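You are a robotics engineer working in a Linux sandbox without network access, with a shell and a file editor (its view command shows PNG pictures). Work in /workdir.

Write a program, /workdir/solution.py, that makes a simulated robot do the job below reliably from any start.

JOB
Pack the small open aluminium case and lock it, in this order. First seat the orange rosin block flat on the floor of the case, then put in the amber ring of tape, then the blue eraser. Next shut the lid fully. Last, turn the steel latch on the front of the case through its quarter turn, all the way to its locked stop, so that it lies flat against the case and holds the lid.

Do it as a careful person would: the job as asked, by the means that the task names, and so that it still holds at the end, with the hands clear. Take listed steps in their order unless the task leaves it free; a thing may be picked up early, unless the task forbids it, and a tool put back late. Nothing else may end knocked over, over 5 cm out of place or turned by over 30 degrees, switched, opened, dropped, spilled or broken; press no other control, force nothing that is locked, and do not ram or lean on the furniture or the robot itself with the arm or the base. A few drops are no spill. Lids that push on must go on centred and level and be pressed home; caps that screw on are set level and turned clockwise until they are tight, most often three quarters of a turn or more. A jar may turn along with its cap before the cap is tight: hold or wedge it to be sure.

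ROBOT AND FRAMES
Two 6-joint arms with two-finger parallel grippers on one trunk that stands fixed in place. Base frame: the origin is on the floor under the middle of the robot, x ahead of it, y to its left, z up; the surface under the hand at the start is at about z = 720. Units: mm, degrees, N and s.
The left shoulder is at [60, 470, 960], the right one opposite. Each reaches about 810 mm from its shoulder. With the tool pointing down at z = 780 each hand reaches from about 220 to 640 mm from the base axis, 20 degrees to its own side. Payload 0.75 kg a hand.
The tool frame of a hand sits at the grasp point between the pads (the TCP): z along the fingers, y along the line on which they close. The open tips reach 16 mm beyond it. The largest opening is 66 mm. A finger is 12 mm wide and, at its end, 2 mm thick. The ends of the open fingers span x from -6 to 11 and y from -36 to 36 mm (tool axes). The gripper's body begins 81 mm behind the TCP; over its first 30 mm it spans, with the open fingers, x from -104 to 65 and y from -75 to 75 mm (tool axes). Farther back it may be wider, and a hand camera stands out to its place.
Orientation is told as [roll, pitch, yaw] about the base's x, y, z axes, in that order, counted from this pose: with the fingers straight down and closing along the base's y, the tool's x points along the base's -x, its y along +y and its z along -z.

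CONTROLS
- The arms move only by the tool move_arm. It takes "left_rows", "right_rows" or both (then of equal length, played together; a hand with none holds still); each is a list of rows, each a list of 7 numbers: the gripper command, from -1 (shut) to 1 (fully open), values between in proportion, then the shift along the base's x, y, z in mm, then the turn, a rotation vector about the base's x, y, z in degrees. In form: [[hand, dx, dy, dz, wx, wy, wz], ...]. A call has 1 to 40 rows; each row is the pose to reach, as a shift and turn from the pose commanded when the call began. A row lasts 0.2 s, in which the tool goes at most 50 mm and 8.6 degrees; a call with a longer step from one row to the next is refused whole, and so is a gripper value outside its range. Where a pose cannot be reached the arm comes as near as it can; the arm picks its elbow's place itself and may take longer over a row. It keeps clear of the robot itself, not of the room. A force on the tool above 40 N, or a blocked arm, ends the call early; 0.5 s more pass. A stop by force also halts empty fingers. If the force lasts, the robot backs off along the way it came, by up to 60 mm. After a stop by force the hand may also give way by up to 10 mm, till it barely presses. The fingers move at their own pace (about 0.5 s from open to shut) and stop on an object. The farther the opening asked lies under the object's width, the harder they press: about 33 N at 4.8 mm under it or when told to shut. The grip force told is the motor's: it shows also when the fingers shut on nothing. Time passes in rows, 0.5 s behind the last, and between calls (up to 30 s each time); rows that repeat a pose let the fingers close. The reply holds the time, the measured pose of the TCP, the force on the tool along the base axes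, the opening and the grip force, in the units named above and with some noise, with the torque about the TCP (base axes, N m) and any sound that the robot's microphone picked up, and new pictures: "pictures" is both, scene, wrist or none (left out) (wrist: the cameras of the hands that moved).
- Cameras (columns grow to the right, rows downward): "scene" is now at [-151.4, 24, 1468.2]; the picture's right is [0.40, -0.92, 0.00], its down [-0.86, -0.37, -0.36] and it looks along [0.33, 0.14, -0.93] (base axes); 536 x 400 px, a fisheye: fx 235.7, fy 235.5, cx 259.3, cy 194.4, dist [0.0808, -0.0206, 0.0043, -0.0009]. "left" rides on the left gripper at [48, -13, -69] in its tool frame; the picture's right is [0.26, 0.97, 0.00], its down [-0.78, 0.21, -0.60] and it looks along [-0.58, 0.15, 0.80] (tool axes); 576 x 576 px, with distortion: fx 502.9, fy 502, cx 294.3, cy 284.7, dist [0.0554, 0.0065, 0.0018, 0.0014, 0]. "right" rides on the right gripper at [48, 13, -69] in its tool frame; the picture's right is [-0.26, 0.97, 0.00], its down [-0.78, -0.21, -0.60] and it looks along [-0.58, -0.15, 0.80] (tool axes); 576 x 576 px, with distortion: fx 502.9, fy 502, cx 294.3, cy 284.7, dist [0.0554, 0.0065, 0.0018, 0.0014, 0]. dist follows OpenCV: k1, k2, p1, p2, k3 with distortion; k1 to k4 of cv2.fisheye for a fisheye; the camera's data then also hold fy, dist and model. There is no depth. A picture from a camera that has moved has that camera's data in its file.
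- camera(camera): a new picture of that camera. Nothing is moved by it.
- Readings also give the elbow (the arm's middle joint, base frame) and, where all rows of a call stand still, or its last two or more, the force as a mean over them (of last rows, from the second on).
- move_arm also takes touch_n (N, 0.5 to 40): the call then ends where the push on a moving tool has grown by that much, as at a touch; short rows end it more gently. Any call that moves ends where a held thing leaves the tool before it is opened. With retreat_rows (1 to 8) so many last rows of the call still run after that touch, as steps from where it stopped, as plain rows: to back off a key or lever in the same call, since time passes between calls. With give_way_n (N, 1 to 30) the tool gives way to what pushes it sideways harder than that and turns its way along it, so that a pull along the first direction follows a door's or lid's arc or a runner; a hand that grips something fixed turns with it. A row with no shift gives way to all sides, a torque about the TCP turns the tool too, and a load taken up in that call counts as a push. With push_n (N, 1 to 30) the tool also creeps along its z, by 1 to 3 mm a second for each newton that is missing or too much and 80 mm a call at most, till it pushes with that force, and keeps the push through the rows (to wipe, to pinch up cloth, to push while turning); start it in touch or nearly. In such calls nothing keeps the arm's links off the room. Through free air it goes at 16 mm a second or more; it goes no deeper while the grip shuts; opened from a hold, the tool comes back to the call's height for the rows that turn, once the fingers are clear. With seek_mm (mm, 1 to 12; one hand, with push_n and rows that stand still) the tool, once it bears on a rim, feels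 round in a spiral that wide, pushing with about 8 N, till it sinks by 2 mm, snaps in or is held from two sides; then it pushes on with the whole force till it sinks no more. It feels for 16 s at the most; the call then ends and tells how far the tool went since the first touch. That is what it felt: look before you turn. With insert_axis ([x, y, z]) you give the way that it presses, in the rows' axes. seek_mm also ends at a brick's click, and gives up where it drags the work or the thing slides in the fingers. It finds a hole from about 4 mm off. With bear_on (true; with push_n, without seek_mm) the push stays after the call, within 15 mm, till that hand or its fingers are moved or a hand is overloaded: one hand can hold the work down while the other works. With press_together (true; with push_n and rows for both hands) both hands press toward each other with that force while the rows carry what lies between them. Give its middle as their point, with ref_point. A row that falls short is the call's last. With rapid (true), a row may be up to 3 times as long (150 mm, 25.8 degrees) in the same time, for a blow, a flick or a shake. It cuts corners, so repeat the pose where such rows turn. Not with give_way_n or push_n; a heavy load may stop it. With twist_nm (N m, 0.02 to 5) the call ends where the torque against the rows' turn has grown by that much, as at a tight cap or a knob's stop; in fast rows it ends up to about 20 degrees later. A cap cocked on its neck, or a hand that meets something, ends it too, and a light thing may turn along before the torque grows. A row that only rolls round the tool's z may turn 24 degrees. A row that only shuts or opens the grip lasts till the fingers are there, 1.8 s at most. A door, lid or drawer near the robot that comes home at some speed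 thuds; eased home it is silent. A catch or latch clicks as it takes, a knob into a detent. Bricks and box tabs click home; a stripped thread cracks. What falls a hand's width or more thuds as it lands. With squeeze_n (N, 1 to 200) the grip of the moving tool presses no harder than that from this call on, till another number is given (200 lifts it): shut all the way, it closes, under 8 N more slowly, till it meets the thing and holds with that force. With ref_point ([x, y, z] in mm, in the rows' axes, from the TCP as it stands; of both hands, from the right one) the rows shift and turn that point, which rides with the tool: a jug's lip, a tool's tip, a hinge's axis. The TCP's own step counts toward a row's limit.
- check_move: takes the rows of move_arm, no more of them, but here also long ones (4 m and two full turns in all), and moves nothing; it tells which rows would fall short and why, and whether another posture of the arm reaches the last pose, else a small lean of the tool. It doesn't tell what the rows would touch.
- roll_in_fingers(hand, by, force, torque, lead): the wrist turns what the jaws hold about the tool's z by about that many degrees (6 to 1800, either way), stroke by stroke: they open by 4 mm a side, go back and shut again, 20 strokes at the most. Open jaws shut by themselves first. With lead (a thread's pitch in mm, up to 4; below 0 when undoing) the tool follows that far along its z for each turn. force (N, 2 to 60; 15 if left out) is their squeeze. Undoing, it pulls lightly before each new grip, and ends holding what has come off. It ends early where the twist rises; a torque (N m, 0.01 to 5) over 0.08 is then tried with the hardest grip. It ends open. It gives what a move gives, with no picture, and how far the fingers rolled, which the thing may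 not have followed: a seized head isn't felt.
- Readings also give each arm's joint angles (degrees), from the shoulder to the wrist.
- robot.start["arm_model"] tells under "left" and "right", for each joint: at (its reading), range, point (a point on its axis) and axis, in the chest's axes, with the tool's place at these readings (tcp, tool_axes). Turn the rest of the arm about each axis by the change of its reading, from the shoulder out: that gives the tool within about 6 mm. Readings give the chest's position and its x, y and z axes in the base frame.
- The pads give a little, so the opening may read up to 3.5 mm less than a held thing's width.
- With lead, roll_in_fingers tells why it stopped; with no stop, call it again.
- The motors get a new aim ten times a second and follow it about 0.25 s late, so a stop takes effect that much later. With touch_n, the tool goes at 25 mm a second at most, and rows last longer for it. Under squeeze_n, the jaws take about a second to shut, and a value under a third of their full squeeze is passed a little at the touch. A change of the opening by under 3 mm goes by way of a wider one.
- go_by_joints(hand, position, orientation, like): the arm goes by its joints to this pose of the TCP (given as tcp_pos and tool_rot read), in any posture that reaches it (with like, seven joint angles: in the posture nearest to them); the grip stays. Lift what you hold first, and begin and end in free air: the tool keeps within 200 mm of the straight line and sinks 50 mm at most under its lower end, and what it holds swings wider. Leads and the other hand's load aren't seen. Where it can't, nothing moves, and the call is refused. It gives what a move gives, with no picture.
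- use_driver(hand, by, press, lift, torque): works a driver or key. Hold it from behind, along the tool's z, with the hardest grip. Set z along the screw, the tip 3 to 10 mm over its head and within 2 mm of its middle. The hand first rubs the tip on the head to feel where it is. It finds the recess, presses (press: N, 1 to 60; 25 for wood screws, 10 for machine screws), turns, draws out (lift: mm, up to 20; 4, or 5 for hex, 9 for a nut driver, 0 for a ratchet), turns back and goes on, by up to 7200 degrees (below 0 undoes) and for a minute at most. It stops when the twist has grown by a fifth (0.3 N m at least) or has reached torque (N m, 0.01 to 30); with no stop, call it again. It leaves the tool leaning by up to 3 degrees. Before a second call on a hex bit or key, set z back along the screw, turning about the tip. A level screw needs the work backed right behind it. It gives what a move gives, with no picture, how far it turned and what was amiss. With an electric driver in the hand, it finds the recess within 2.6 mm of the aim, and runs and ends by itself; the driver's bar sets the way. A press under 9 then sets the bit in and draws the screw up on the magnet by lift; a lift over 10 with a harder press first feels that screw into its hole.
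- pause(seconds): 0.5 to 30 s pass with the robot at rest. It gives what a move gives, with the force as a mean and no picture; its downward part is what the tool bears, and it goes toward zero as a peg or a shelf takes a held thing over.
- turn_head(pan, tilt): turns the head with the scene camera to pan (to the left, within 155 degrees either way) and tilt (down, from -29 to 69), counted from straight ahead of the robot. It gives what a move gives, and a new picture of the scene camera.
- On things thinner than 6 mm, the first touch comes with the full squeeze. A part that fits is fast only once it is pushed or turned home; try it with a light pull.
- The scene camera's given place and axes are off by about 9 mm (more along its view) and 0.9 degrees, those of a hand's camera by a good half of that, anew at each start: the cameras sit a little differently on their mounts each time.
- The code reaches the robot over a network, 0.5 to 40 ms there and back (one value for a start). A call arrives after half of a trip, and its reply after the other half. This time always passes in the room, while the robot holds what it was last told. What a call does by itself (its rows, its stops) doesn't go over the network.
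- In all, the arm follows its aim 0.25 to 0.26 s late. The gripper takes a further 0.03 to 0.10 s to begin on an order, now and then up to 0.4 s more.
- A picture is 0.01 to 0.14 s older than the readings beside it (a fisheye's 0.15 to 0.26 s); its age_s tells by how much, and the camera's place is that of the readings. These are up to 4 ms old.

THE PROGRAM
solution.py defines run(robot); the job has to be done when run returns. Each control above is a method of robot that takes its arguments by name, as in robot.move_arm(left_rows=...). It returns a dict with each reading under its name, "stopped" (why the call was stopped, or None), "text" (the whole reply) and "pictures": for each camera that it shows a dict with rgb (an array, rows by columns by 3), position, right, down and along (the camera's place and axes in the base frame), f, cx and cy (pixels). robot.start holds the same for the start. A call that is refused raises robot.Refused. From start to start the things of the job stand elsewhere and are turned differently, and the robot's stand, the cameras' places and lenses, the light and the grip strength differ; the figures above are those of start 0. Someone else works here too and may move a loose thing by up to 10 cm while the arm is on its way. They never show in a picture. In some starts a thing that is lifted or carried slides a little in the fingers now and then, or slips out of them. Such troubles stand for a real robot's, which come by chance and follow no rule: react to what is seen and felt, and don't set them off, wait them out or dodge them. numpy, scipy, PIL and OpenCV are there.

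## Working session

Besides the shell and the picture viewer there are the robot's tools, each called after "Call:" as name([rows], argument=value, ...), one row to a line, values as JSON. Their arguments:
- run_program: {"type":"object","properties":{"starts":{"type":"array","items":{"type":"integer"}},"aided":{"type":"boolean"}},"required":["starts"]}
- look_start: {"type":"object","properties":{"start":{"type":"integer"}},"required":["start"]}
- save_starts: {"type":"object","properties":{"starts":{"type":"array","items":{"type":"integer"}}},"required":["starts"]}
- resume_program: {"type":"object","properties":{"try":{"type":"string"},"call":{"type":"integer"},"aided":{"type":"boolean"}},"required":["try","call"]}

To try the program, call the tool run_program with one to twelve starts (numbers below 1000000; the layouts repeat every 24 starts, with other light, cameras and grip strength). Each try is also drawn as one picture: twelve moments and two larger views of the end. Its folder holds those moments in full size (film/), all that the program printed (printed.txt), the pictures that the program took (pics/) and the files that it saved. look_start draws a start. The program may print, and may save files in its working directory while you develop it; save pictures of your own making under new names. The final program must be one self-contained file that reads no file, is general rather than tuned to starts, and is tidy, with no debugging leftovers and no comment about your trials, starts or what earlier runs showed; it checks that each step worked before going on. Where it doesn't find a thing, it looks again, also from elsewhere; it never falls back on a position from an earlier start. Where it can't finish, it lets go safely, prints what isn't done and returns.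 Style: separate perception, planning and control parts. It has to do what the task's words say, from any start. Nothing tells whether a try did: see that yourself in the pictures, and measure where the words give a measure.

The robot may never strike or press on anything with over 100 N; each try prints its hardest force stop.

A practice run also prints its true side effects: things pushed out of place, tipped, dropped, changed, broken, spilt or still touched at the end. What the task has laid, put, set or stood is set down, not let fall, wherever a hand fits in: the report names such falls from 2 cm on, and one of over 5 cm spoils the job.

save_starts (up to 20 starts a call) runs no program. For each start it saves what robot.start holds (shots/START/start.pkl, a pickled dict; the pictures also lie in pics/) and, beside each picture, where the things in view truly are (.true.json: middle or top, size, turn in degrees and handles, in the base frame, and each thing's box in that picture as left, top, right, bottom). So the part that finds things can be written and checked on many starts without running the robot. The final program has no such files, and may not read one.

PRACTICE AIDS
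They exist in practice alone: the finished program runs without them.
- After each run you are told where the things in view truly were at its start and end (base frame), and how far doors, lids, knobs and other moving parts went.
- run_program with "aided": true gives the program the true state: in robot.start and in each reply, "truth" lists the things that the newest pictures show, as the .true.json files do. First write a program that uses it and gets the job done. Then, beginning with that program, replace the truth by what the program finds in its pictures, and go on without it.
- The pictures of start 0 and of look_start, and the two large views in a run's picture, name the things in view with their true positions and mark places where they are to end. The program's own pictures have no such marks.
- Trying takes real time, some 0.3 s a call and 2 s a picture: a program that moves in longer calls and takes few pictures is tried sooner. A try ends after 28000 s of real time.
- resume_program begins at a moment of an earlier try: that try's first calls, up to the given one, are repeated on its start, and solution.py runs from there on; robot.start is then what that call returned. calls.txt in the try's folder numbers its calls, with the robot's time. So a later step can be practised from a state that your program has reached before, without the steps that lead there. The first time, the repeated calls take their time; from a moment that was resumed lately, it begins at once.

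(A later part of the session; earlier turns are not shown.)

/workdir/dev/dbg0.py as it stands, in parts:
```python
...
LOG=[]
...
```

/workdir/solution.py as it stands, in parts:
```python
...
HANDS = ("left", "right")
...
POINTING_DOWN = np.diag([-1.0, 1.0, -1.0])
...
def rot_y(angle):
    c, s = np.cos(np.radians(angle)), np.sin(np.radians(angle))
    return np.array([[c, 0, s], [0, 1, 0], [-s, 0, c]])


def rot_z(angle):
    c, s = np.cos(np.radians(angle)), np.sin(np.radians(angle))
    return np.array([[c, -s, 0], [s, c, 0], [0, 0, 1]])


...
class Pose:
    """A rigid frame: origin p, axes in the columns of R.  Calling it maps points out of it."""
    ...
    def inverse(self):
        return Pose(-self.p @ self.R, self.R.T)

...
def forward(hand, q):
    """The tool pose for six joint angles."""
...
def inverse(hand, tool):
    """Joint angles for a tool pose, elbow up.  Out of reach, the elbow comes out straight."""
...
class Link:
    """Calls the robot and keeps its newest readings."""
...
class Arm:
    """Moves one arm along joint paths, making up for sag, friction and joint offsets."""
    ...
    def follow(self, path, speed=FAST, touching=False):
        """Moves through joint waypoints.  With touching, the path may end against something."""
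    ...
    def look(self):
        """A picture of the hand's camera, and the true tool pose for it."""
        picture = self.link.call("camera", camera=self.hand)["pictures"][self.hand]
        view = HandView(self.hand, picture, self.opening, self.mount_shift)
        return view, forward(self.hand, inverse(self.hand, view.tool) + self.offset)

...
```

```bash
cd /workdir && cat src/c_fingers.py src/d_case.py src/k_plan.py src/m_control.py dev/common.py dev/dbg0.py dev/mont.py
```

```text
def outline_mask(view, points):
    """The pixels covered by the convex hull of points in the tool frame."""
    mask = np.zeros(view.valid.shape, np.uint8)
    pixels = np.rint(np.clip(view.project(points), -2e4, 2e4)).astype(np.int32)
    return cv2.fillConvexPoly(mask, cv2.convexHull(pixels), 1) > 0


def grown(mask, radius):
    disc = cv2.getStructuringElement(cv2.MORPH_ELLIPSE, (2 * radius + 1, 2 * radius + 1))
    return cv2.dilate(mask.astype(np.uint8), disc) > 0


def clear_of_fingers(view):
    fingers = [outline_mask(view, finger_hull(side, view.opening)) for side in (1, -1)]
    return view.valid & ~grown(fingers[0] | fingers[1], 6)


def measure_mount(view):
    """How far the camera sits off its nominal place, from the dark finger ends in its picture.
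    Returns the shift in the tool frame and the share of the outline that was found."""
    segments = []
    for s in (1, -1):
        inner = s * (view.opening / 2 + 0.1)
        near, far = np.array([7.4, inner, 16.1]), np.array([-2.4, inner, 15.9])
        outer = near + [0, s * 1.65, 0]
        segments += [(outer, outer + 14 * np.array([0.205, s * 0.426, -1]), [1, 0, 0]),
                     (near, far, [0, -s, 0]),
                     (far, far + 20 * np.array([-0.356, s * 0.098, -1]), [0, -s, 0])]
    edges = Edges(segments, 1.0)
    depths = [Pose(view.mount.R[:, 2] * d) for d in range(-16, 17, 2)]
    pose = search_edges(view, edges, depths, view.valid, 72, 4)[0]
    pose, on_edge = fit_edges(view, edges, pose, view.valid, lambda p: turn_of(p.R) / 0.05)
    return view.mount.p - nominal_mount(view.hand).p - pose.p, on_edge.mean()


def mirrored(segments):
    flip = np.array([1, -1, 1])
    return segments + [(a * flip, b * flip, None if bright is None else bright * flip)
                       for a, b, bright in segments]


def placed(frame, segments):
    return [(frame(a), frame(b), None if bright is None else frame.R @ bright)
            for a, b, bright in segments]


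FRONT_EDGES = mirrored([((-37.3, 17, 10.1), (-37.3, 42, 10.1), (0, 0, -1)),
                        ((-38.0, 17, 41.0), (-38.0, 36, 41.0), (0, 0, 1)),
                        ((-37.8, 43.5, 11), (-37.8, 43.5, 35), (0, 1, 0)),
                        ((-39.4, 13.9, 17), (-39.4, 13.9, 39), (0, -1, 0))])
RIM_EDGES = mirrored([((-34.9, 0, 49.8), (-34.9, 38, 49.8), (-1, 0, 0)),
                      ((-37.9, 16, 49.4), (-37.9, 36, 49.4), (1, 0, 1)),
                      ((38.1, 0, 49.4), (38.1, 42, 49.4), None),
                      ((-22, 51.0, 49.6), (22, 51.0, 49.6), (0, 1, 0)),
                      ((-28, 54.2, 49.5), (28, 54.2, 49.5), (0, -1, 0)),
                      ((35.0, 0, 40.7), (35.0, 36, 40.7), (0, 0, 1))])
LID_RIM_EDGES = mirrored([((-28, 54.0, 50.6), (28, 54.0, 50.6), None),
                          ((37.9, 20, 50.9), (37.9, 42, 50.9), None),
                          ((-35.0, 18, 51.1), (-35.0, 38, 51.1), None),
                          ((35.2, 0, 50.6), (35.2, 38, 50.6), None)])
OPEN_CASE = Edges(FRONT_EDGES + RIM_EDGES + placed(lid_frame(LID_OPEN), LID_RIM_EDGES), 3.0)


def fit_case(view, edges, guess, doubt, usable):
    """The case's pose in the tool frame, searched within doubt (mm, degrees) of a guess,
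    and the share of its edges that was found."""
    middle = Pose(edges.points.mean(axis=0))
    toward = (guess @ middle).p - view.mount.p
    distance = norm(toward)
    reach = int(view.focal[0] * (doubt[0] / distance + np.radians(doubt[1])))

    def around(pose, depths, turns):
        return [(pose @ middle).nudged(np.append(toward / distance * d, view.mount.R @ turn))
                @ middle.inverse() for d in depths for turn in turns]

    def prior(pose):
        return turn_of(pose.R @ guess.R.T) / 4.0

    rolls = [(0, 0, a) for a in np.linspace(-doubt[1], doubt[1], 1 + 2 * int(doubt[1] / 3))]
    depths = np.linspace(-doubt[0], doubt[0], 1 + 2 * int(doubt[0] / 6))
    rough = search_edges(view, edges, around(guess, depths, rolls), usable, reach, 4)[0]
    tilts = np.linspace(-doubt[1], doubt[1], 1 + 2 * int(doubt[1] / 3)) * 0.8
    turns = list(itertools.product(tilts, tilts, (-2, 0, 2)))
    starts = search_edges(view, edges, around(rough, (-6, 0, 6), turns), usable, 10, 2)[:4]
    pose, on_edge = max((fit_edges(view, edges, start, usable, prior, (5, 3, 2))
                         for start in starts), key=lambda fit: fit[1].sum())
    in_sight = view.within(usable, view.project(pose(edges.points))).sum()
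    return pose, on_edge.sum() / max(in_sight, 0.6 * len(on_edge))


# ======================================================================================
# Planning
# ======================================================================================

def between(a, b, share):
    return Pose(a.p + (b.p - a.p) * share, rot_vec(turn_of(b.R @ a.R.T) * share) @ a.R)


def straight_poses(poses, step=12.0):
    fine = []
    for a, b in zip(poses, poses[1:]):
        count = 1 + int(max(norm(b.p - a.p), 2 * norm(turn_of(b.R @ a.R.T))) / step)
        fine += [between(a, b, (i + 1) / count) for i in range(count)]
    return fine


def straight_path(hand, poses):
    return [inverse(hand, pose) for pose in straight_poses(poses)]


def tool_axes(along, closing):
    """Tool axes whose fingers point along one direction and close nearest to another."""
    z = unit(along)
    y = unit(closing - z * np.dot(closing, z))
    return np.array([np.cross(y, z), y, z]).T


# ======================================================================================
# Control
# ======================================================================================

ROW_TIME, MAX_ROWS = 0.2, 40
FAST, CAREFUL, SLOW = 150.0, 60.0, 25.0  # mm/s


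class Interrupted(Exception):
    """A move ended before its last row."""


def gravity_sag(hand, q):
    """How far ahead of each soft joint its command has to lie to bear the arm's weight."""
    s = -SIDE[hand]
    forearm = rot_y(q[1] + q[2])
    wrist = forearm @ rot_z(s * q[3])
    moment = np.cross(UP, (wrist @ rot_y(q[4]))[:, 2])
    upper, fore = np.sin(np.radians(q[1] + UPPER_ARM_CRANK)), forearm[0, 2]
    return np.array([0, -1.06 * upper - 0.76 * fore, -0.34 * fore - 0.06 * moment[1],
                     -0.09 * s * moment @ forearm[:, 2], 0.15 * moment @ wrist[:, 1], 0])


def joint_lag(hand, q, heading):
    """Sag plus friction, for joints that last moved in the directions of heading."""
    sag = gravity_sag(hand, q)
    return sag + heading * (np.array([0.13, 0.29, 0.25, 0.13, 0.21, 0.15]) + 0.63 * np.abs(sag))


def subdivided(hand, path, max_shift, max_turn):
    """A joint path with so many steps put in that the tool's steps stay within the limits."""
    fine = [path[0]]
    for a, b in zip(path, path[1:]):
        poses = [forward(hand, a + (b - a) * t) for t in np.linspace(0, 1, 7)]
        need = max(max(norm(v.p - u.p) / max_shift, norm(turn_of(v.R @ u.R.T)) / max_turn)
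                   for u, v in zip(poses, poses[1:]))
        count = max(1, int(np.ceil(6 * need)))
        fine += [a + (b - a) * (i + 1) / count for i in range(count)]
    return fine


class Link:
    """Calls the robot and keeps its newest readings."""

    def __init__(self, robot):
        self.robot = robot
        self.readings = dict(robot.start)

    def call(self, control, **arguments):
        reply = getattr(self.robot, control)(**arguments)
        self.readings.update(reply)
        return reply


class Arm:
    """Moves one arm along joint paths, making up for sag, friction and joint offsets."""

    def __init__(self, link, hand):
        self.link, self.hand = link, hand
        self.offset = np.zeros(6)  # true minus read joint angles
        self.mount_shift = np.zeros(3)
        self.heading = np.zeros(6)
        self.trim = np.zeros((3, 6))  # lag beyond the model, by heading and joint
        self.grip = 2 * self.opening / FULL_OPENING - 1
        self.command = self._command_for(self.q, self.heading)
        self.command_known = True

    @property
    def opening(self):
        return self.link.readings[self.hand + "_width"]

    @property
    def q(self):
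        readings = self.link.readings
        axes = forward(self.hand, np.delete(readings[self.hand + "_joint angles"], 2)).R
        return inverse(self.hand, Pose(readings[self.hand + "_tcp_pos"], axes)) + self.offset

    @property
    def tool(self):
        return forward(self.hand, self.q)

    def _command_for(self, q, heading):
        trim = self.trim[heading.astype(int), np.arange(6)]
        return q - self.offset + joint_lag(self.hand, q, heading) + trim

    def _play(self, commands, **options):
        commands = subdivided(self.hand, [self.command] + commands, 45.0, 7.8)[1:]
        for first in range(0, len(commands), MAX_ROWS):
            batch = commands[first:first + MAX_ROWS]
            start = forward(self.hand, self.command)
            poses = [forward(self.hand, q) for q in batch]
            rows = [[float(v) for v in (self.grip, *(p.p - start.p), *turn_of(p.R @ start.R.T))]
                    for p in poses]
            reply = self.link.call("move_arm", **{self.hand + "_rows": rows}, **options)
            self.command = batch[-1]
            if reply["stopped"] or "out of reach" in reply["text"]:
                self.heading = np.zeros(6)
                self.command, self.command_known = self._command_for(self.q, self.heading), False
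                raise Interrupted(reply["stopped"] or "out of reach")

    def follow(self, path, speed=FAST, touching=False):
        """Moves through joint waypoints.  With touching, the path may end against something."""
        path = subdivided(self.hand, [self.q] + list(path), speed * ROW_TIME,
                          min(7.0, 0.6 * speed * ROW_TIME))
        commands = []
        for a, b in zip(path, path[1:]):
            heading = np.where(np.abs(b - a) > 0.02, np.sign(b - a), self.heading)
            if (heading != self.heading)[1:3].any():
                commands.append(self._command_for(a, heading))
            self.heading = heading
            commands.append(self._command_for(b, heading))
        self._play(commands + commands[-1:] * 2)
        if not touching:
            expected = self._command_for(self.q, self.heading)
            if self.command_known:
                self.trim[self.heading.astype(int), np.arange(6)] += self.command - expected
            else:
                self.command, self.command_known = expected, True

    def move(self, *poses, speed=CAREFUL, touching=False):
        """Moves the tool through poses on straight lines."""
        self.follow(straight_path(self.hand, [self.tool, *poses]), speed, touching)

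    def settle(self, pose, tolerance=1.5):
        """Takes out what is left of the miss at a pose in free air."""
        for _ in range(3):
            if norm(self.tool(TIP) - pose(TIP)) > tolerance:
                self.move(pose, speed=SLOW)

    def set_opening(self, opening, **options):
        self.grip = float(np.clip(2 * opening / FULL_OPENING - 1, -1, 1))
        self._play([self.command] * 3, **options)

    def look(self):
        """A picture of the hand's camera, and the true tool pose for it."""
        picture = self.link.call("camera", camera=self.hand)["pictures"][self.hand]
        view = HandView(self.hand, picture, self.opening, self.mount_shift)
        return view, forward(self.hand, inverse(self.hand, view.tool) + self.offset)
import sys,glob,pickle,json; sys.path.insert(0,'/workdir/dev')
from mont import mont; from zoom import zoom
exec(''.join(open(f).read() for f in sorted(glob.glob('/workdir/src/*.py'))))
np.set_printoptions(precision=2,suppress=True,linewidth=170)
def dots(im,pts,c=(0,255,0),r=1):
    for p in np.reshape(pts,(-1,2)): cv2.circle(im,(int(round(p[0]*8)),int(round(p[1]*8))),int(r*8),c,-1,cv2.LINE_AA,3)
    return im

import pickle
LOG=[]
_call=Link.call
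def _logged(self,control,**a):
    r=_call(self,control,**a); LOG.append((control,a,{**self.readings,'pictures':r.get('pictures',{}),'truth':r.get('truth',[])})); return r
Link.call=_logged
def tr(tag=''):
    o=[]
    for t in LOG[-1][2]['truth']:
        if t['name'] in('parts case lid','parts case latch'): o.append((t['name'][11:],t['now']))
        if t['name'] in('aluminium parts case',): o.append((t['centre'],t['yaw'],t['tilt']))
    print(tag,o,[l for l in LOG[-2][2]['text'].split('\n') if not l.startswith(('left','right','chest','head','time'))])
import sys,numpy as np
from PIL import Image,ImageDraw
def mont(ims,n=3,out='/workdir/pics/m.png',labels=None,scale=1):
    ims=[Image.open(i).convert('RGB') if isinstance(i,str) else Image.fromarray(i).convert('RGB') for i in ims]
    if scale!=1: ims=[i.resize((int(i.width*scale),int(i.height*scale)),Image.LANCZOS) for i in ims]
    w=max(i.width for i in ims);h=max(i.height for i in ims)
    M=Image.new('RGB',(w*min(n,len(ims)),h*((len(ims)+n-1)//n)))
    for k,i in enumerate(ims):
        M.paste(i,(w*(k%n),h*(k//n)))
        if labels: ImageDraw.Draw(M).text((w*(k%n)+3,h*(k//n)+3),str(labels[k]),fill=(0,255,0))
    M.save(out)
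if __name__=='__main__':
    fs=sys.argv[3:]
    mont(fs,int(sys.argv[1]),labels=[f.split('/')[-1] for f in fs],scale=float(sys.argv[2]))
```

```bash
cd /workdir && cat dev/e4.py dev/e5.py dev/e6.py dev/i1.py dev/c3.py dev/zoom.py dev/l1.py; cat shots/0/pics/000_scene.true.json | head -c 3500; ls shots/0 shots/0/pics runs/006_start1 runs/006_start1/pics
```

```text
def run(robot):
    x=Y(robot); rng=np.random.default_rng(0)
    try:
        park={h:ik(h,[300,-260*sgn(h),900],RR()) for h in('left','right')}
        qto(x,park,tag='park',pictures='wrist')
        x.note('head',robot.turn_head(pan=0,tilt=56))
        for P,R in [([300,260,900],RR()),([300,120,790],RR(0,-15,0)),([450,150,830],RR(0,0,0))]:
            q={h:ik(h,np.array(P)*[1,-sgn(h),1],R) for h in park}
            for a in(-3,0,3,0): qto(x,{h:q[h]+a*np.array([.8,.8,-1,1,1,1]) for h in q},tag='fr%d'%a,hold=3)
        qto(x,park)
        T=truth(x); C=np.array(T['aluminium parts case']['centre'])+[0,0,25]
        for h in park:
            s=sgn(h)
            for R,d in [(RR(0,-18,0),250),(RR(0,-18,0),170),(RR(0,0,0),210),(RR(0,-10,45*s),210),(RR(0,-20,80*s),220),(Rz(40*s)@Ry(-25)@Rz(150*s),210)]:
                q=ik(h,look_pose(C,R,d,h),R)
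                if okq(q): qto(x,{h:q},tag='case',pictures='wrist')
            qto(x,{h:park[h]})
            for n in (['rosin block'] if h=='right' else ['amber tape roll','blue eraser']):
                if n not in T: continue
                R=RR(0,-10,0)
                qto(x,{h:ik(h,np.array(T[n]['centre'])+[-30,0,130],R)})
                qto(x,{h:ik(h,np.array(T[n]['centre'])+[-30,0,70],R)},tag=n,pictures='wrist')
            qto(x,{h:park[h]})
        qto(x,park,g=0,hold=3,tag='f33',pictures='wrist')
    finally: x.save()
def run(robot):
    link=Link(robot);L=Arm(link,'left');A=Arm(link,'right')
    try:
        R=rot_z(-80)@rot_y(-35)@POINTING_DOWN
        L.follow([inverse('left',Pose([400,200,950],R)),inverse('left',Pose([400,177,849],R))])
        R=tool_axes([.2,.75,-.62],np.array([-1,0,0]))
        A.set_opening(0)
        A.follow([inverse('right',tool_at([480,-140,880],R))])
        A.move(tool_at([580,-90,830],R))
        for x,z in((580,825),(560,825),(545,828),(530,832),(515,835),(500,835),(485,830),(470,822)):
            T=tool_at([x,-38,z],R);A.move(T,speed=SLOW);L.look();tr((A.tool.p-T.p).round(1))
        A.move(tool_at([470,-60,880],R));L.look();tr()
    finally: pickle.dump(LOG,open('log.pkl','wb'))
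def run(robot):
    link=Link(robot);L=Arm(link,'left');A=Arm(link,'right');A.command_known=L.command_known=False
    try:
        R=rot_z(-85)@rot_y(-40)@POINTING_DOWN
        L.move(Pose([400,135,785],R))
        R=rot_y(-20)@POINTING_DOWN
        A.follow([inverse('right',tool_at([380,-60,890],R))]);A.set_opening(66)
        A.move(tool_at([340,0,830],R));A.look();A.set_opening(0)
        R=rot_y(-52)@POINTING_DOWN
        A.move(tool_at([360,0,790],R));A.move(tool_at([370,0,730],R));L.look();tr()
        for x,z in((396,728),(404,738),(406,748),(410,756),(415,762),(420,766),(425,768),(430,768)):
            T=tool_at([x,0,z],R);A.move(T,speed=SLOW,touching=True);L.look();tr((A.tool.p-T.p).round(1))
        A.move(tool_at([360,0,800],R));L.look();tr()
        A.set_opening(66);A.move(tool_at([340,0,830],rot_y(-20)@POINTING_DOWN));A.look()
    finally: pickle.dump(LOG,open('log.pkl','wb'))
from common import *
C={'rosin block':[],'amber tape roll':[],'blue eraser':[]}
for s in range(28):
    l=pickle.load(open(f'shots/{s}/start.pkl','rb'))
    for h in HANDS:
        for t in json.load(open(f'shots/{s}/pics/000_{h}.true.json'))['things']:
            b=t.get('box')
            if t['name'] in C and b and min(b)>3 and max(b)<572:
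                im=np.pad(l['pictures'][h]['rgb'],((60,60),(60,60),(0,0)));x,y=(b[0]+b[2])//2,(b[1]+b[3])//2
                C[t['name']].append(im[y:y+120,x:x+120])
ims=[]
for n,c in C.items():
    c=(c+[c[0]*0]*14)[:14];ims+=c
    for im in c:
        f=cv2.GaussianBlur(im.astype('f4'),(0,0),1);s=(f[...,0]-f[...,2])/(f.max(2)+8)
        ims.append(cv2.applyColorMap((np.floor(abs(s)*10)*28).astype('u1'),cv2.COLORMAP_TURBO)[...,::-1])
ims+=[np.ascontiguousarray(cv2.applyColorMap(np.full((120,120),k*28,'u1'),cv2.COLORMAP_TURBO)[...,::-1]) for k in range(10)]
mont(ims,14,labels=['']*84+[k/10 for k in range(10)])
from common import *
import time
V=[v for v in pickle.load(open('dev/views.pkl','rb')) if v[1]=='case']
O={};t0=time.time()
for D,t,h,p,m,T in V:
    v=HandView(h,p,66,m);C=Pose(np.array(T['aluminium parts case']['centre'])-[0,0,25])
    P,g=fit_case(v,OPEN_CASE,v.tool.inverse()@C,(18,7),clear_of_fingers(v));print(round(g,2),end=' ')
    if g>.65: O.setdefault((D,h),[]).append((inverse(h,v.tool),C@P.inverse()))
print((time.time()-t0)/len(V));pickle.dump([(k,[(q,E.p,E.R) for q,E in o]) for k,o in O.items()],open('dev/fits.pkl','wb'))
for (D,h),o in O.items():
    def res(x):
        r=[]
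        for q,E in o:
            F=forward(h,q+x);r+=[*(F(TIP+[0,0,60])-E(TIP+[0,0,60])),*turn_of(F.R@E.R.T)*3]
        return np.r_[r,x/5]
    s=least_squares(res,np.zeros(6));print(D[-3:],h,len(o),s.x,np.sqrt((s.fun[:-6].reshape(-1,6)**2).mean(0))/[1,1,1,3,3,3])
import sys,cv2,numpy as np
def zoom(img,x0,y0,x1,y1,k,step=20):
    if isinstance(img,str): img=cv2.imread(img)[...,::-1]
    c=cv2.resize(np.ascontiguousarray(img[y0:y1,x0:x1]),None,fx=k,fy=k,interpolation=cv2.INTER_CUBIC)
    for x in range((x0//step+1)*step,x1,step):
        u=int((x-x0+.5)*k); cv2.line(c,(u,0),(u,8),(0,255,0),1); cv2.putText(c,str(x),(u-12,20),0,.38,(0,255,0))
    for y in range((y0//step+1)*step,y1,step):
        v=int((y-y0+.5)*k); cv2.line(c,(0,v),(8,v),(0,255,0),1); cv2.putText(c,str(y),(10,v+4),0,.38,(0,255,0))
    return c
from common import *
h=sys.argv[1];L=sum([pickle.load(open(D+'/log.pkl','rb')) for D in sys.argv[2:]],[])
st=pickle.load(open('shots/0/start.pkl','rb'))
Q=lambda r: inverse(h,Pose(r[h+'_tcp_pos'],forward(h,np.delete(r[h+'_joint angles'],2)).R))
q=Q(st);C=forward(h,q+joint_lag(h,q,0))
for c,a,r in L:
    if h+'_rows' in a:
        rows=np.array(a[h+'_rows']);qs=np.array([inverse(h,C)]+[inverse(h,C.nudged(w[1:])) for w in rows]);C=C.nudged(rows[-1][1:]);qn=Q(r)
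        sag=gravity_sag(h,qn);print(len(rows),'dq',(qn-q)[:3],'dcmd',(qs[-1]-qs[0])[:3],'lag-sag',(qs[-1]-qn-sag)[:3],'band',(joint_lag(h,qn,1)-sag)[1:3],r[h+'_ft_force']);q=qn
{"time_s": 0.0, "things": [{"name": "rosin block", "centre": [426.0, -242.0, 728.0], "size": [36.0, 46.0, 16.0], "yaw": 169.0, "tilt": 0, "foot_top_z": [720.0, 736.0], "box": [374, 153, 389, 167]}, {"name": "parts case", "top": [470.0, 0.0, 723.0], "size": [92.0, 60.0], "yaw": -90.0}, {"name": "amber tape roll", "centre": [271.0, -17.0, 726.0], "size": [40.0, 39.0, 12.0], "yaw": 30.0, "tilt": 0, "foot_top_z": [720.0, 732.0], "box": [312, 166, 322, 177]}, {"name": "blue eraser", "centre": [267.0, 97.0, 724.0], "size": [50.0, 16.0, 8.0], "yaw": -7.0, "tilt": 0, "foot_top_z": [720.0, 728.0], "box": [283, 155, 292, 167]}, {"name": "parts case lid", "centre": [537.0, 0.0, 805.0], "handles": [[540.0, -30.0, 843.0]], "moves": "turns", "axis": [0.0, 1.0, 0.0], "pivot": [509.0, 0.0, 770.0], "now": 100.0, "shut_open": [0.0, 100.0], "box": [319, 91, 353, 120]}, {"name": "parts case latch", "centre": [415.0, 0.0, 743.0], "handles": [[393.0, 0.0, 746.0]], "moves": "turns", "axis": [0.0, -1.0, 0.0], "pivot": [429.0, 0.0, 742.0], "now": 80.0, "shut_open": [0.0, 80.0]}, {"name": "parts case handle", "centre": [554.0, 0.0, 817.0], "handles": [[556.0, 0.0, 834.0]], "moves": "turns", "axis": [0.0, 1.0, 0.0], "pivot": [549.0, 0.0, 791.0], "now": 0.0, "shut_open": [0.0, 178.0]}, {"name": "aluminium parts case", "centre": [470.0, 0.0, 745.0], "size": [108.0, 76.0, 50.0], "yaw": -90.0, "tilt": 0, "foot_top_z": [720.0, 770.0], "box": [312, 111, 345, 141]}, {"name": "navy curtain", "centre": [574.0, -482.0, 1033.0], "corners": [[558.0, -334.0, 1033.0], [555.0, -656.0, 528.0], [566.0, -659.0, 1702.0], [587.0, -305.0, 1910.0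]], "top_z": 1910.0, "own_corners": [[554.0, -649.0, 153.0], [583.0, -308.0, 154.0], [587.0, -305.0, 1910.0], [569.0, -650.0, 1910.0]], "lies_open": 0.02, "box": [352, -62, 547, 183]}]}runs/006_start1:
calls.txt
film
film.png
log.pkl
pics
printed.txt
solution.py

runs/006_start1/pics:
000_left.json
000_left.png
000_right.json
000_right.png
000_scene.json
000_scene.png
001_left.json
001_left.png
001_right.json
001_right.png
002_scene.json
002_scene.png
019_left.json
019_left.png
020_left.json
020_left.png
022_left.json
022_left.png
023_left.json
023_left.png
027_left.json
027_left.png
030_left.json
030_left.png
032_right.json
032_right.png
034_right.json
034_right.png
035_right.json
035_right.png
036_right.json
036_right.png
041_right.json
041_right.png
043_left.json
043_left.png
043_right.json
043_right.png

shots/0:
pics
start.pkl

shots/0/pics:
000_left.json
000_left.png
000_left.true.json
000_right.json
000_right.png
000_right.true.json
000_scene.json
000_scene.png
000_scene.true.json
```

View /workdir/start0/pics/000_scene.png

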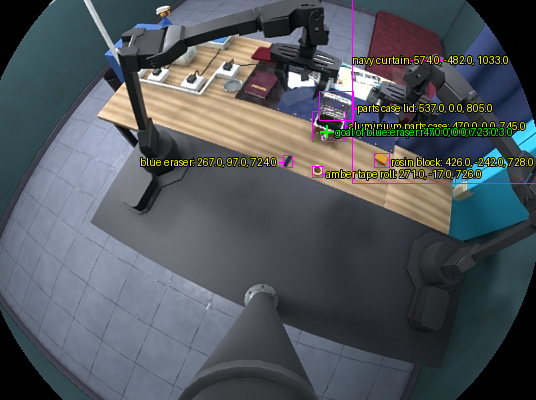

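```bash
cd /workdir && python3 dev/mont.py 4 0.7 runs/006_start13/pics/00[01]_[lr]*.png runs/006_start13/pics/0[1-4]*.png | head; python3 -c "
from PIL import Image; print(Image.open('/workdir/pics/m.png').size)"
```

```text
(1612, 2015)
```

View /workdir/pics/m.png

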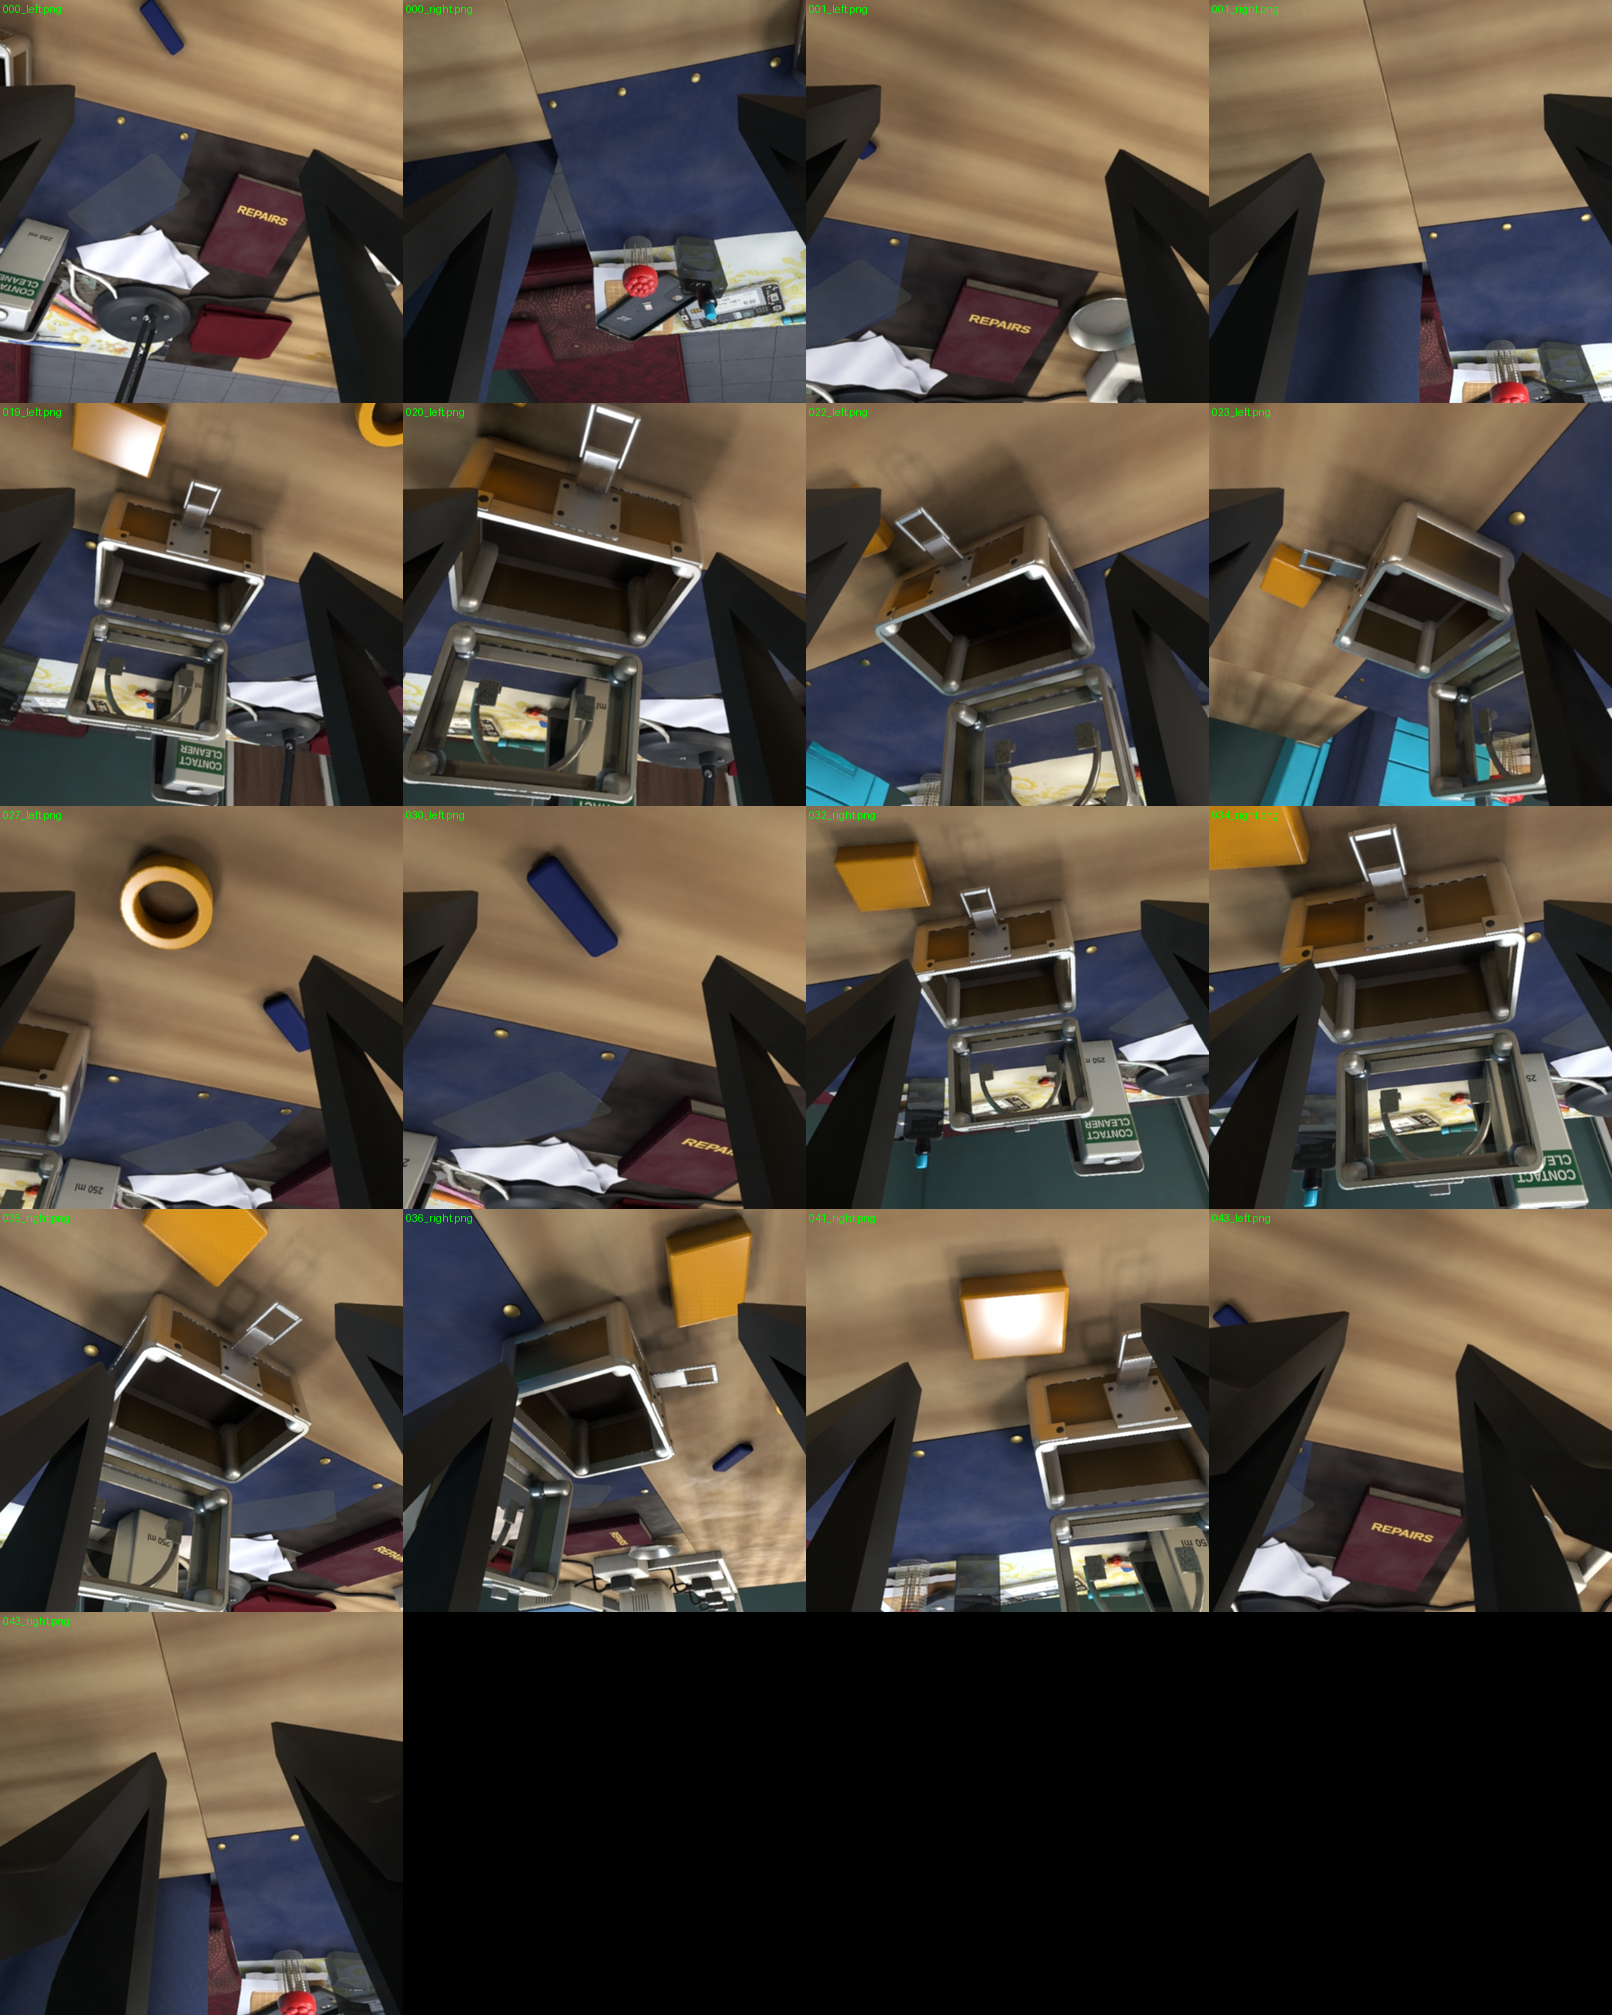

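View /workdir/runs/008_start0/film.png

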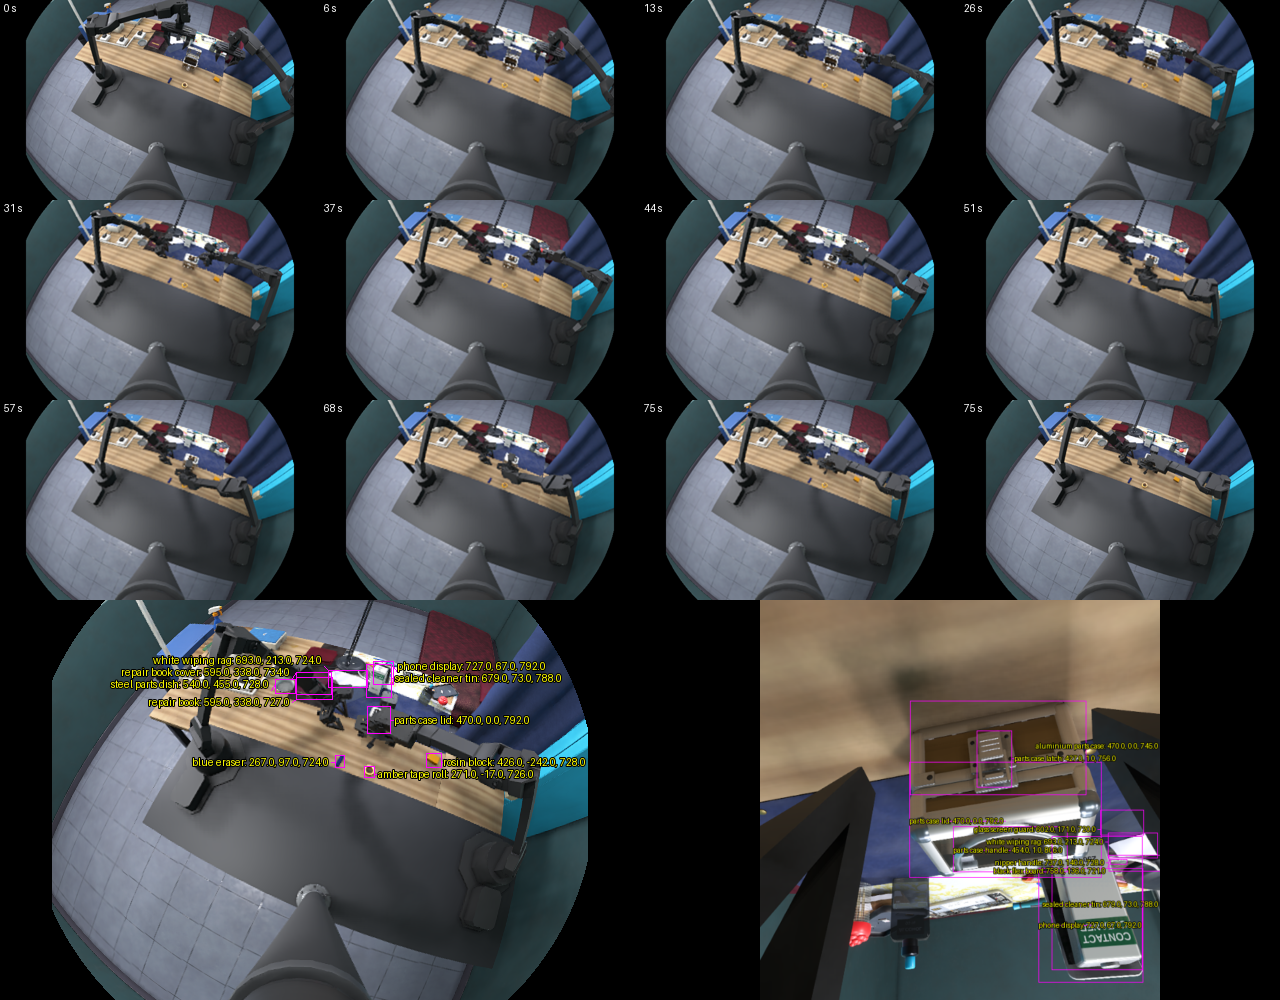

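```bash
cd /workdir && cat > dev/s1.py <<'E'
from common import *
for s in range(28):
    l=pickle.load(open(f'shots/{s}/start.pkl','rb'))
    if s==0:
        print(l.keys()); print([(j['range']) for j in l['arm_model']['left']['joints']] if 'joints' in l['arm_model']['left'] else l['arm_model']['left'])
    if s%3==0: print(s,l['left_tcp_pos'],l['left_tool_rot'],l['right_tcp_pos'],l['right_tool_rot'])
P=np.array([[pickle.load(open(f'shots/{s}/start.pkl','rb'))[h+'_tcp_pos'] for h in HANDS] for s in range(28)]);print(P.min(0),P.max(0))
E
python3 dev/s1.py
cat > dev/e7.py <<'E'
def run(robot):
    link=Link(robot);L=Arm(link,'left');A=Arm(link,'right')
    try:
        A.follow([inverse('right',Pose([300,-330,900],POINTING_DOWN))])
        L.follow([inverse('left',Pose([300,300,880],rot_y(20)@POINTING_DOWN))]);L.look()
        for p,yaw,lean in(([300,180,960],-170,0),([300,180,860],-170,20),([330,180,790],-170,25),([200,180,950],-170,-30)):
            q=inverse('left',Pose(p,rot_z(yaw)@rot_y(-lean)@POINTING_DOWN));print(q.round())
            L.follow([q]);L.look()
        L.follow([inverse('left',Pose([330,180,900],POINTING_DOWN))])
        c=forward('left',L.command)
        for z in(800,740):
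          for yaw in(0,-90):
            rows=[[1,*(np.array([x,60,z])-c.p),0,0,yaw] for x in range(300,120,-10)]
            r=robot.check_move(left_rows=rows);print(z,yaw,r['text'][:420])
    finally: pickle.dump(LOG,open('log.pkl','wb'))
E
cat src/*.py dev/dbg0.py dev/e7.py > solution.py
```

```text
dict_keys(['stopped', 'text', 'time_s', 'left_tcp_pos', 'left_tool_rot', 'left_ft_force', 'left_torque', 'left_width', 'left_gripper_force', 'left_joint angles', 'left_elbow', 'right_tcp_pos', 'right_tool_rot', 'right_ft_force', 'right_torque', 'right_width', 'right_gripper_force', 'right_joint angles', 'right_elbow', 'chest position', 'chest axes', 'head pan, tilt', 'pictures', 'arm_model'])
{'at': [60.21, 15.13, 0.0, 67.46, -0.05, 98.14, 60.18], 'range': [[-175.0, 175.0], [-104.0, 70.0], [0.0, 0.0], [2.0, 178.0], [-175.0, 175.0], [-105.0, 126.0], [-175.0, 175.0]], 'point': [[60.0, 470.0, -48.0], [60.0, 470.0, 0.0], [60.0, 470.0, 0.0], [127.5, 352.1, 274.1], [226.0, 180.0, 299.8], [275.3, 94.0, 312.7], [274.7, 95.2, 208.0]], 'axis': [[0.0, 0.0, -1.0], [0.8678, 0.4969, 0.0], [0.0, 0.0, 0.0], [0.8678, 0.4969, 0.0], [-0.4927, 0.8606, -0.129], [0.8678, 0.497, 0.0009], [0.0055, -0.0115, 0.9999]], 'slides': [False, False, False, False, False, False, False], 'tcp': [274.3, 96.3, 113.0], 'tool_axes': [[-1.0, -0.0005, 0.0047], [-0.0005, 0.9999, 0.0115], [-0.0047, 0.0115, -0.9999]]}
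0 [274.3, 96.2, 1073.1] [0.7, 0.3, 0.0] [317.1, -158.1, 1037.5] [-0.5, 0.5, 0.1]
3 [334.5, 117.2, 1024.4] [0.5, 0.4, 0.0] [306.2, -177.4, 1072.9] [-0.6, 0.4, 0.0]
6 [387.6, 157.0, 982.8] [0.6, 0.6, 0.0] [321.5, -148.5, 1029.4] [-0.6, 0.4, 0.1]
9 [323.6, 144.7, 1046.5] [0.6, 0.4, -0.1] [271.9, -101.1, 1078.4] [-0.6, 0.4, 0.1]
12 [394.9, 136.2, 954.2] [0.6, 0.6, 0.0] [365.4, -203.7, 1037.2] [-0.3, 0.4, 0.3]
15 [364.2, 205.0, 999.6] [0.4, 0.5, -0.1] [274.8, -92.2, 1064.9] [-0.6, 0.3, 0.1]
18 [309.2, 173.0, 1059.4] [0.5, 0.4, -0.1] [331.8, -124.1, 1020.3] [-0.6, 0.3, -0.1]
21 [333.1, 120.3, 1024.8] [0.5, 0.4, -0.1] [360.8, -211.6, 1047.0] [-0.5, 0.4, 0.1]
24 [279.8, 77.7, 1058.9] [0.6, 0.2, 0.0] [326.6, -136.5, 1017.6] [-0.6, 0.5, 0.1]
27 [328.9, 132.1, 1029.8] [0.5, 0.3, 0.0] [423.1, -285.7, 1042.3] [-0.4, 0.6, 0.0]
[[ 261.    71.3  954.2]
 [ 269.1 -304.   954.9]] [[ 421.2  307.8 1085. ]
 [ 441.7  -66.3 1078.9]]
```

Call:
run_program(starts=[0], aided=true)

```text
start 0: the program ran to its end; ended at 25 s after 16 calls; force stops 0; side effects: none; picture: runs/009_start0/film.png
truly, at the start (base frame, mm): rosin block middle [426.0, -242.0, 728.0], turned 169.0 degrees; parts case top [470.0, 0.0, 723.0], turned -90.0 degrees; amber tape roll middle [271.0, -17.0, 726.0], turned 30.0 degrees; blue eraser middle [267.0, 97.0, 724.0], turned -7.0 degrees; parts case lid middle [537.0, 0.0, 805.0], turned to 100.0 degrees (shut 0.0, open 100.0); parts case latch middle [415.0, 0.0, 743.0], turned to 80.0 degrees (shut 0.0, open 80.0); parts case handle middle [554.0, 0.0, 817.0], turned to 0.0 degrees (shut 0.0, open 178.0); aluminium parts case middle [470.0, 0.0, 745.0], turned -90.0 degrees; navy curtain middle [574.0, -482.0, 1033.0], its own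 corners [[554.0, -649.0, 153.0], [583.0, -308.0, 154.0], [587.0, -305.0, 1910.0], [569.0, -650.0, 1910.0]], 2% lying open
truly, at the end (base frame, mm): rosin block middle [426.0, -242.0, 728.0], turned 169.0 degrees; amber tape roll middle [271.0, -17.0, 726.0], turned 30.0 degrees; blue eraser middle [267.0, 97.0, 724.0], turned -7.0 degrees; parts case lid middle [537.0, 0.0, 805.0], turned to 100.0 degrees (shut 0.0, open 100.0); aluminium parts case middle [470.0, 0.0, 745.0], turned -90.0 degrees; navy curtain middle [574.0, -482.0, 1033.0], its own corners [[554.0, -649.0, 153.0], [583.0, -308.0, 154.0], [587.0, -305.0, 1910.0], [569.0, -650.0, 1910.0]], 2% lying open; repair book cover middle [595.0, 338.0, 734.0], turned to -0.0 degrees (shut 0.0, open 180.0); sealed cleaner tin middle [679.0, 73.0, 788.0], turned 83.0 degrees; steel parts dish middle [540.0, 455.0, 728.0], turned 90.0 degrees; white wiping rag middle [693.0, 213.0, 724.0], its own corners [[693.0, 114.0, 721.0], [629.0, 206.0, 721.0], [696.0, 307.0, 721.0], [631.0, 221.0, 723.0]], 58% lying open; phone display middle [727.0, 67.0, 792.0], turned 173.0 degrees; toothpick pot cap middle [709.0, -226.0, 784.0], turned 90.0 degrees; toothpick middle [700.0, -229.0, 753.0], turned 90.0 degrees; toothpick middle [704.0, -222.0, 753.0], turned 90.0 degrees; toothpick middle [706.0, -230.0, 753.0], turned 90.0 degrees; toothpick middle [705.0, -215.0, 753.0], turned 90.0 degrees
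truly, parts that move: parts case lid turns from 0 (shut) to 100 (open) degrees: 100 at the start, 100 to 100 on the way, 100 at the end; parts case latch turns from 0 (shut) to 80 (open) degrees: 80 at the start, 80 to 80 on the way, 80 at the end; parts case handle turns from 0 (shut) to 178 (open) degrees: 0 at the start, 0 to 0 on the way, 0 at the end; repair book cover turns from 0 (shut) to 180 (open) degrees: -0 at the start, -0 to -0 on the way, -0 at the end
[  50.    6.  102.   -0.   72. -120.]
[  42.   22.  103.   17.   69. -136.]
[  38.   35.   96.   20.   67. -143.]
[ 82.  -3. 121. -33.  67. -73.]
800 0 left hand would fall short: row 12, 13, 14, 15, 16, 17, 18 (row 12: the arm would meet the robot's body; short by 8.0 mm and 0.0 degrees; no clear posture reaches the last pose from here)
800 -90 left hand would fall short: row 8, 9, 10, 11, 12, 13, 14, 15, 16, 17, 18 (row 8: the arm would meet the robot's body; short by 6.0 mm and 0.0 degrees; no clear posture reaches the last pose from here)
740 0 left hand would fall short: row 8, 9, 10, 11, 12, 13, 14, 15, 16, 17, 18 (row 8: the arm would meet the robot's body; short by 13.0 mm and 0.0 degrees; no clear posture reaches the last pose from here)
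740 -90 left hand would fall short: row 6, 7, 8, 9, 10, 11, 12, 13, 14, 15, 16, 17, 18 (row 6: the arm would meet the robot's body; short by 4.0 mm and 0.0 degrees; no clear posture reaches the last pose from here)
```

```bash
cd /workdir && ls runs/009_start0/pics/*.png && python3 dev/mont.py 3 0.8 $(ls runs/009_start0/pics/*left.png | tail -5)
```

```text
runs/009_start0/pics/000_left.png
runs/009_start0/pics/000_right.png
runs/009_start0/pics/000_scene.png
runs/009_start0/pics/004_left.png
runs/009_start0/pics/007_left.png
runs/009_start0/pics/009_left.png
runs/009_start0/pics/011_left.png
runs/009_start0/pics/014_left.png
```

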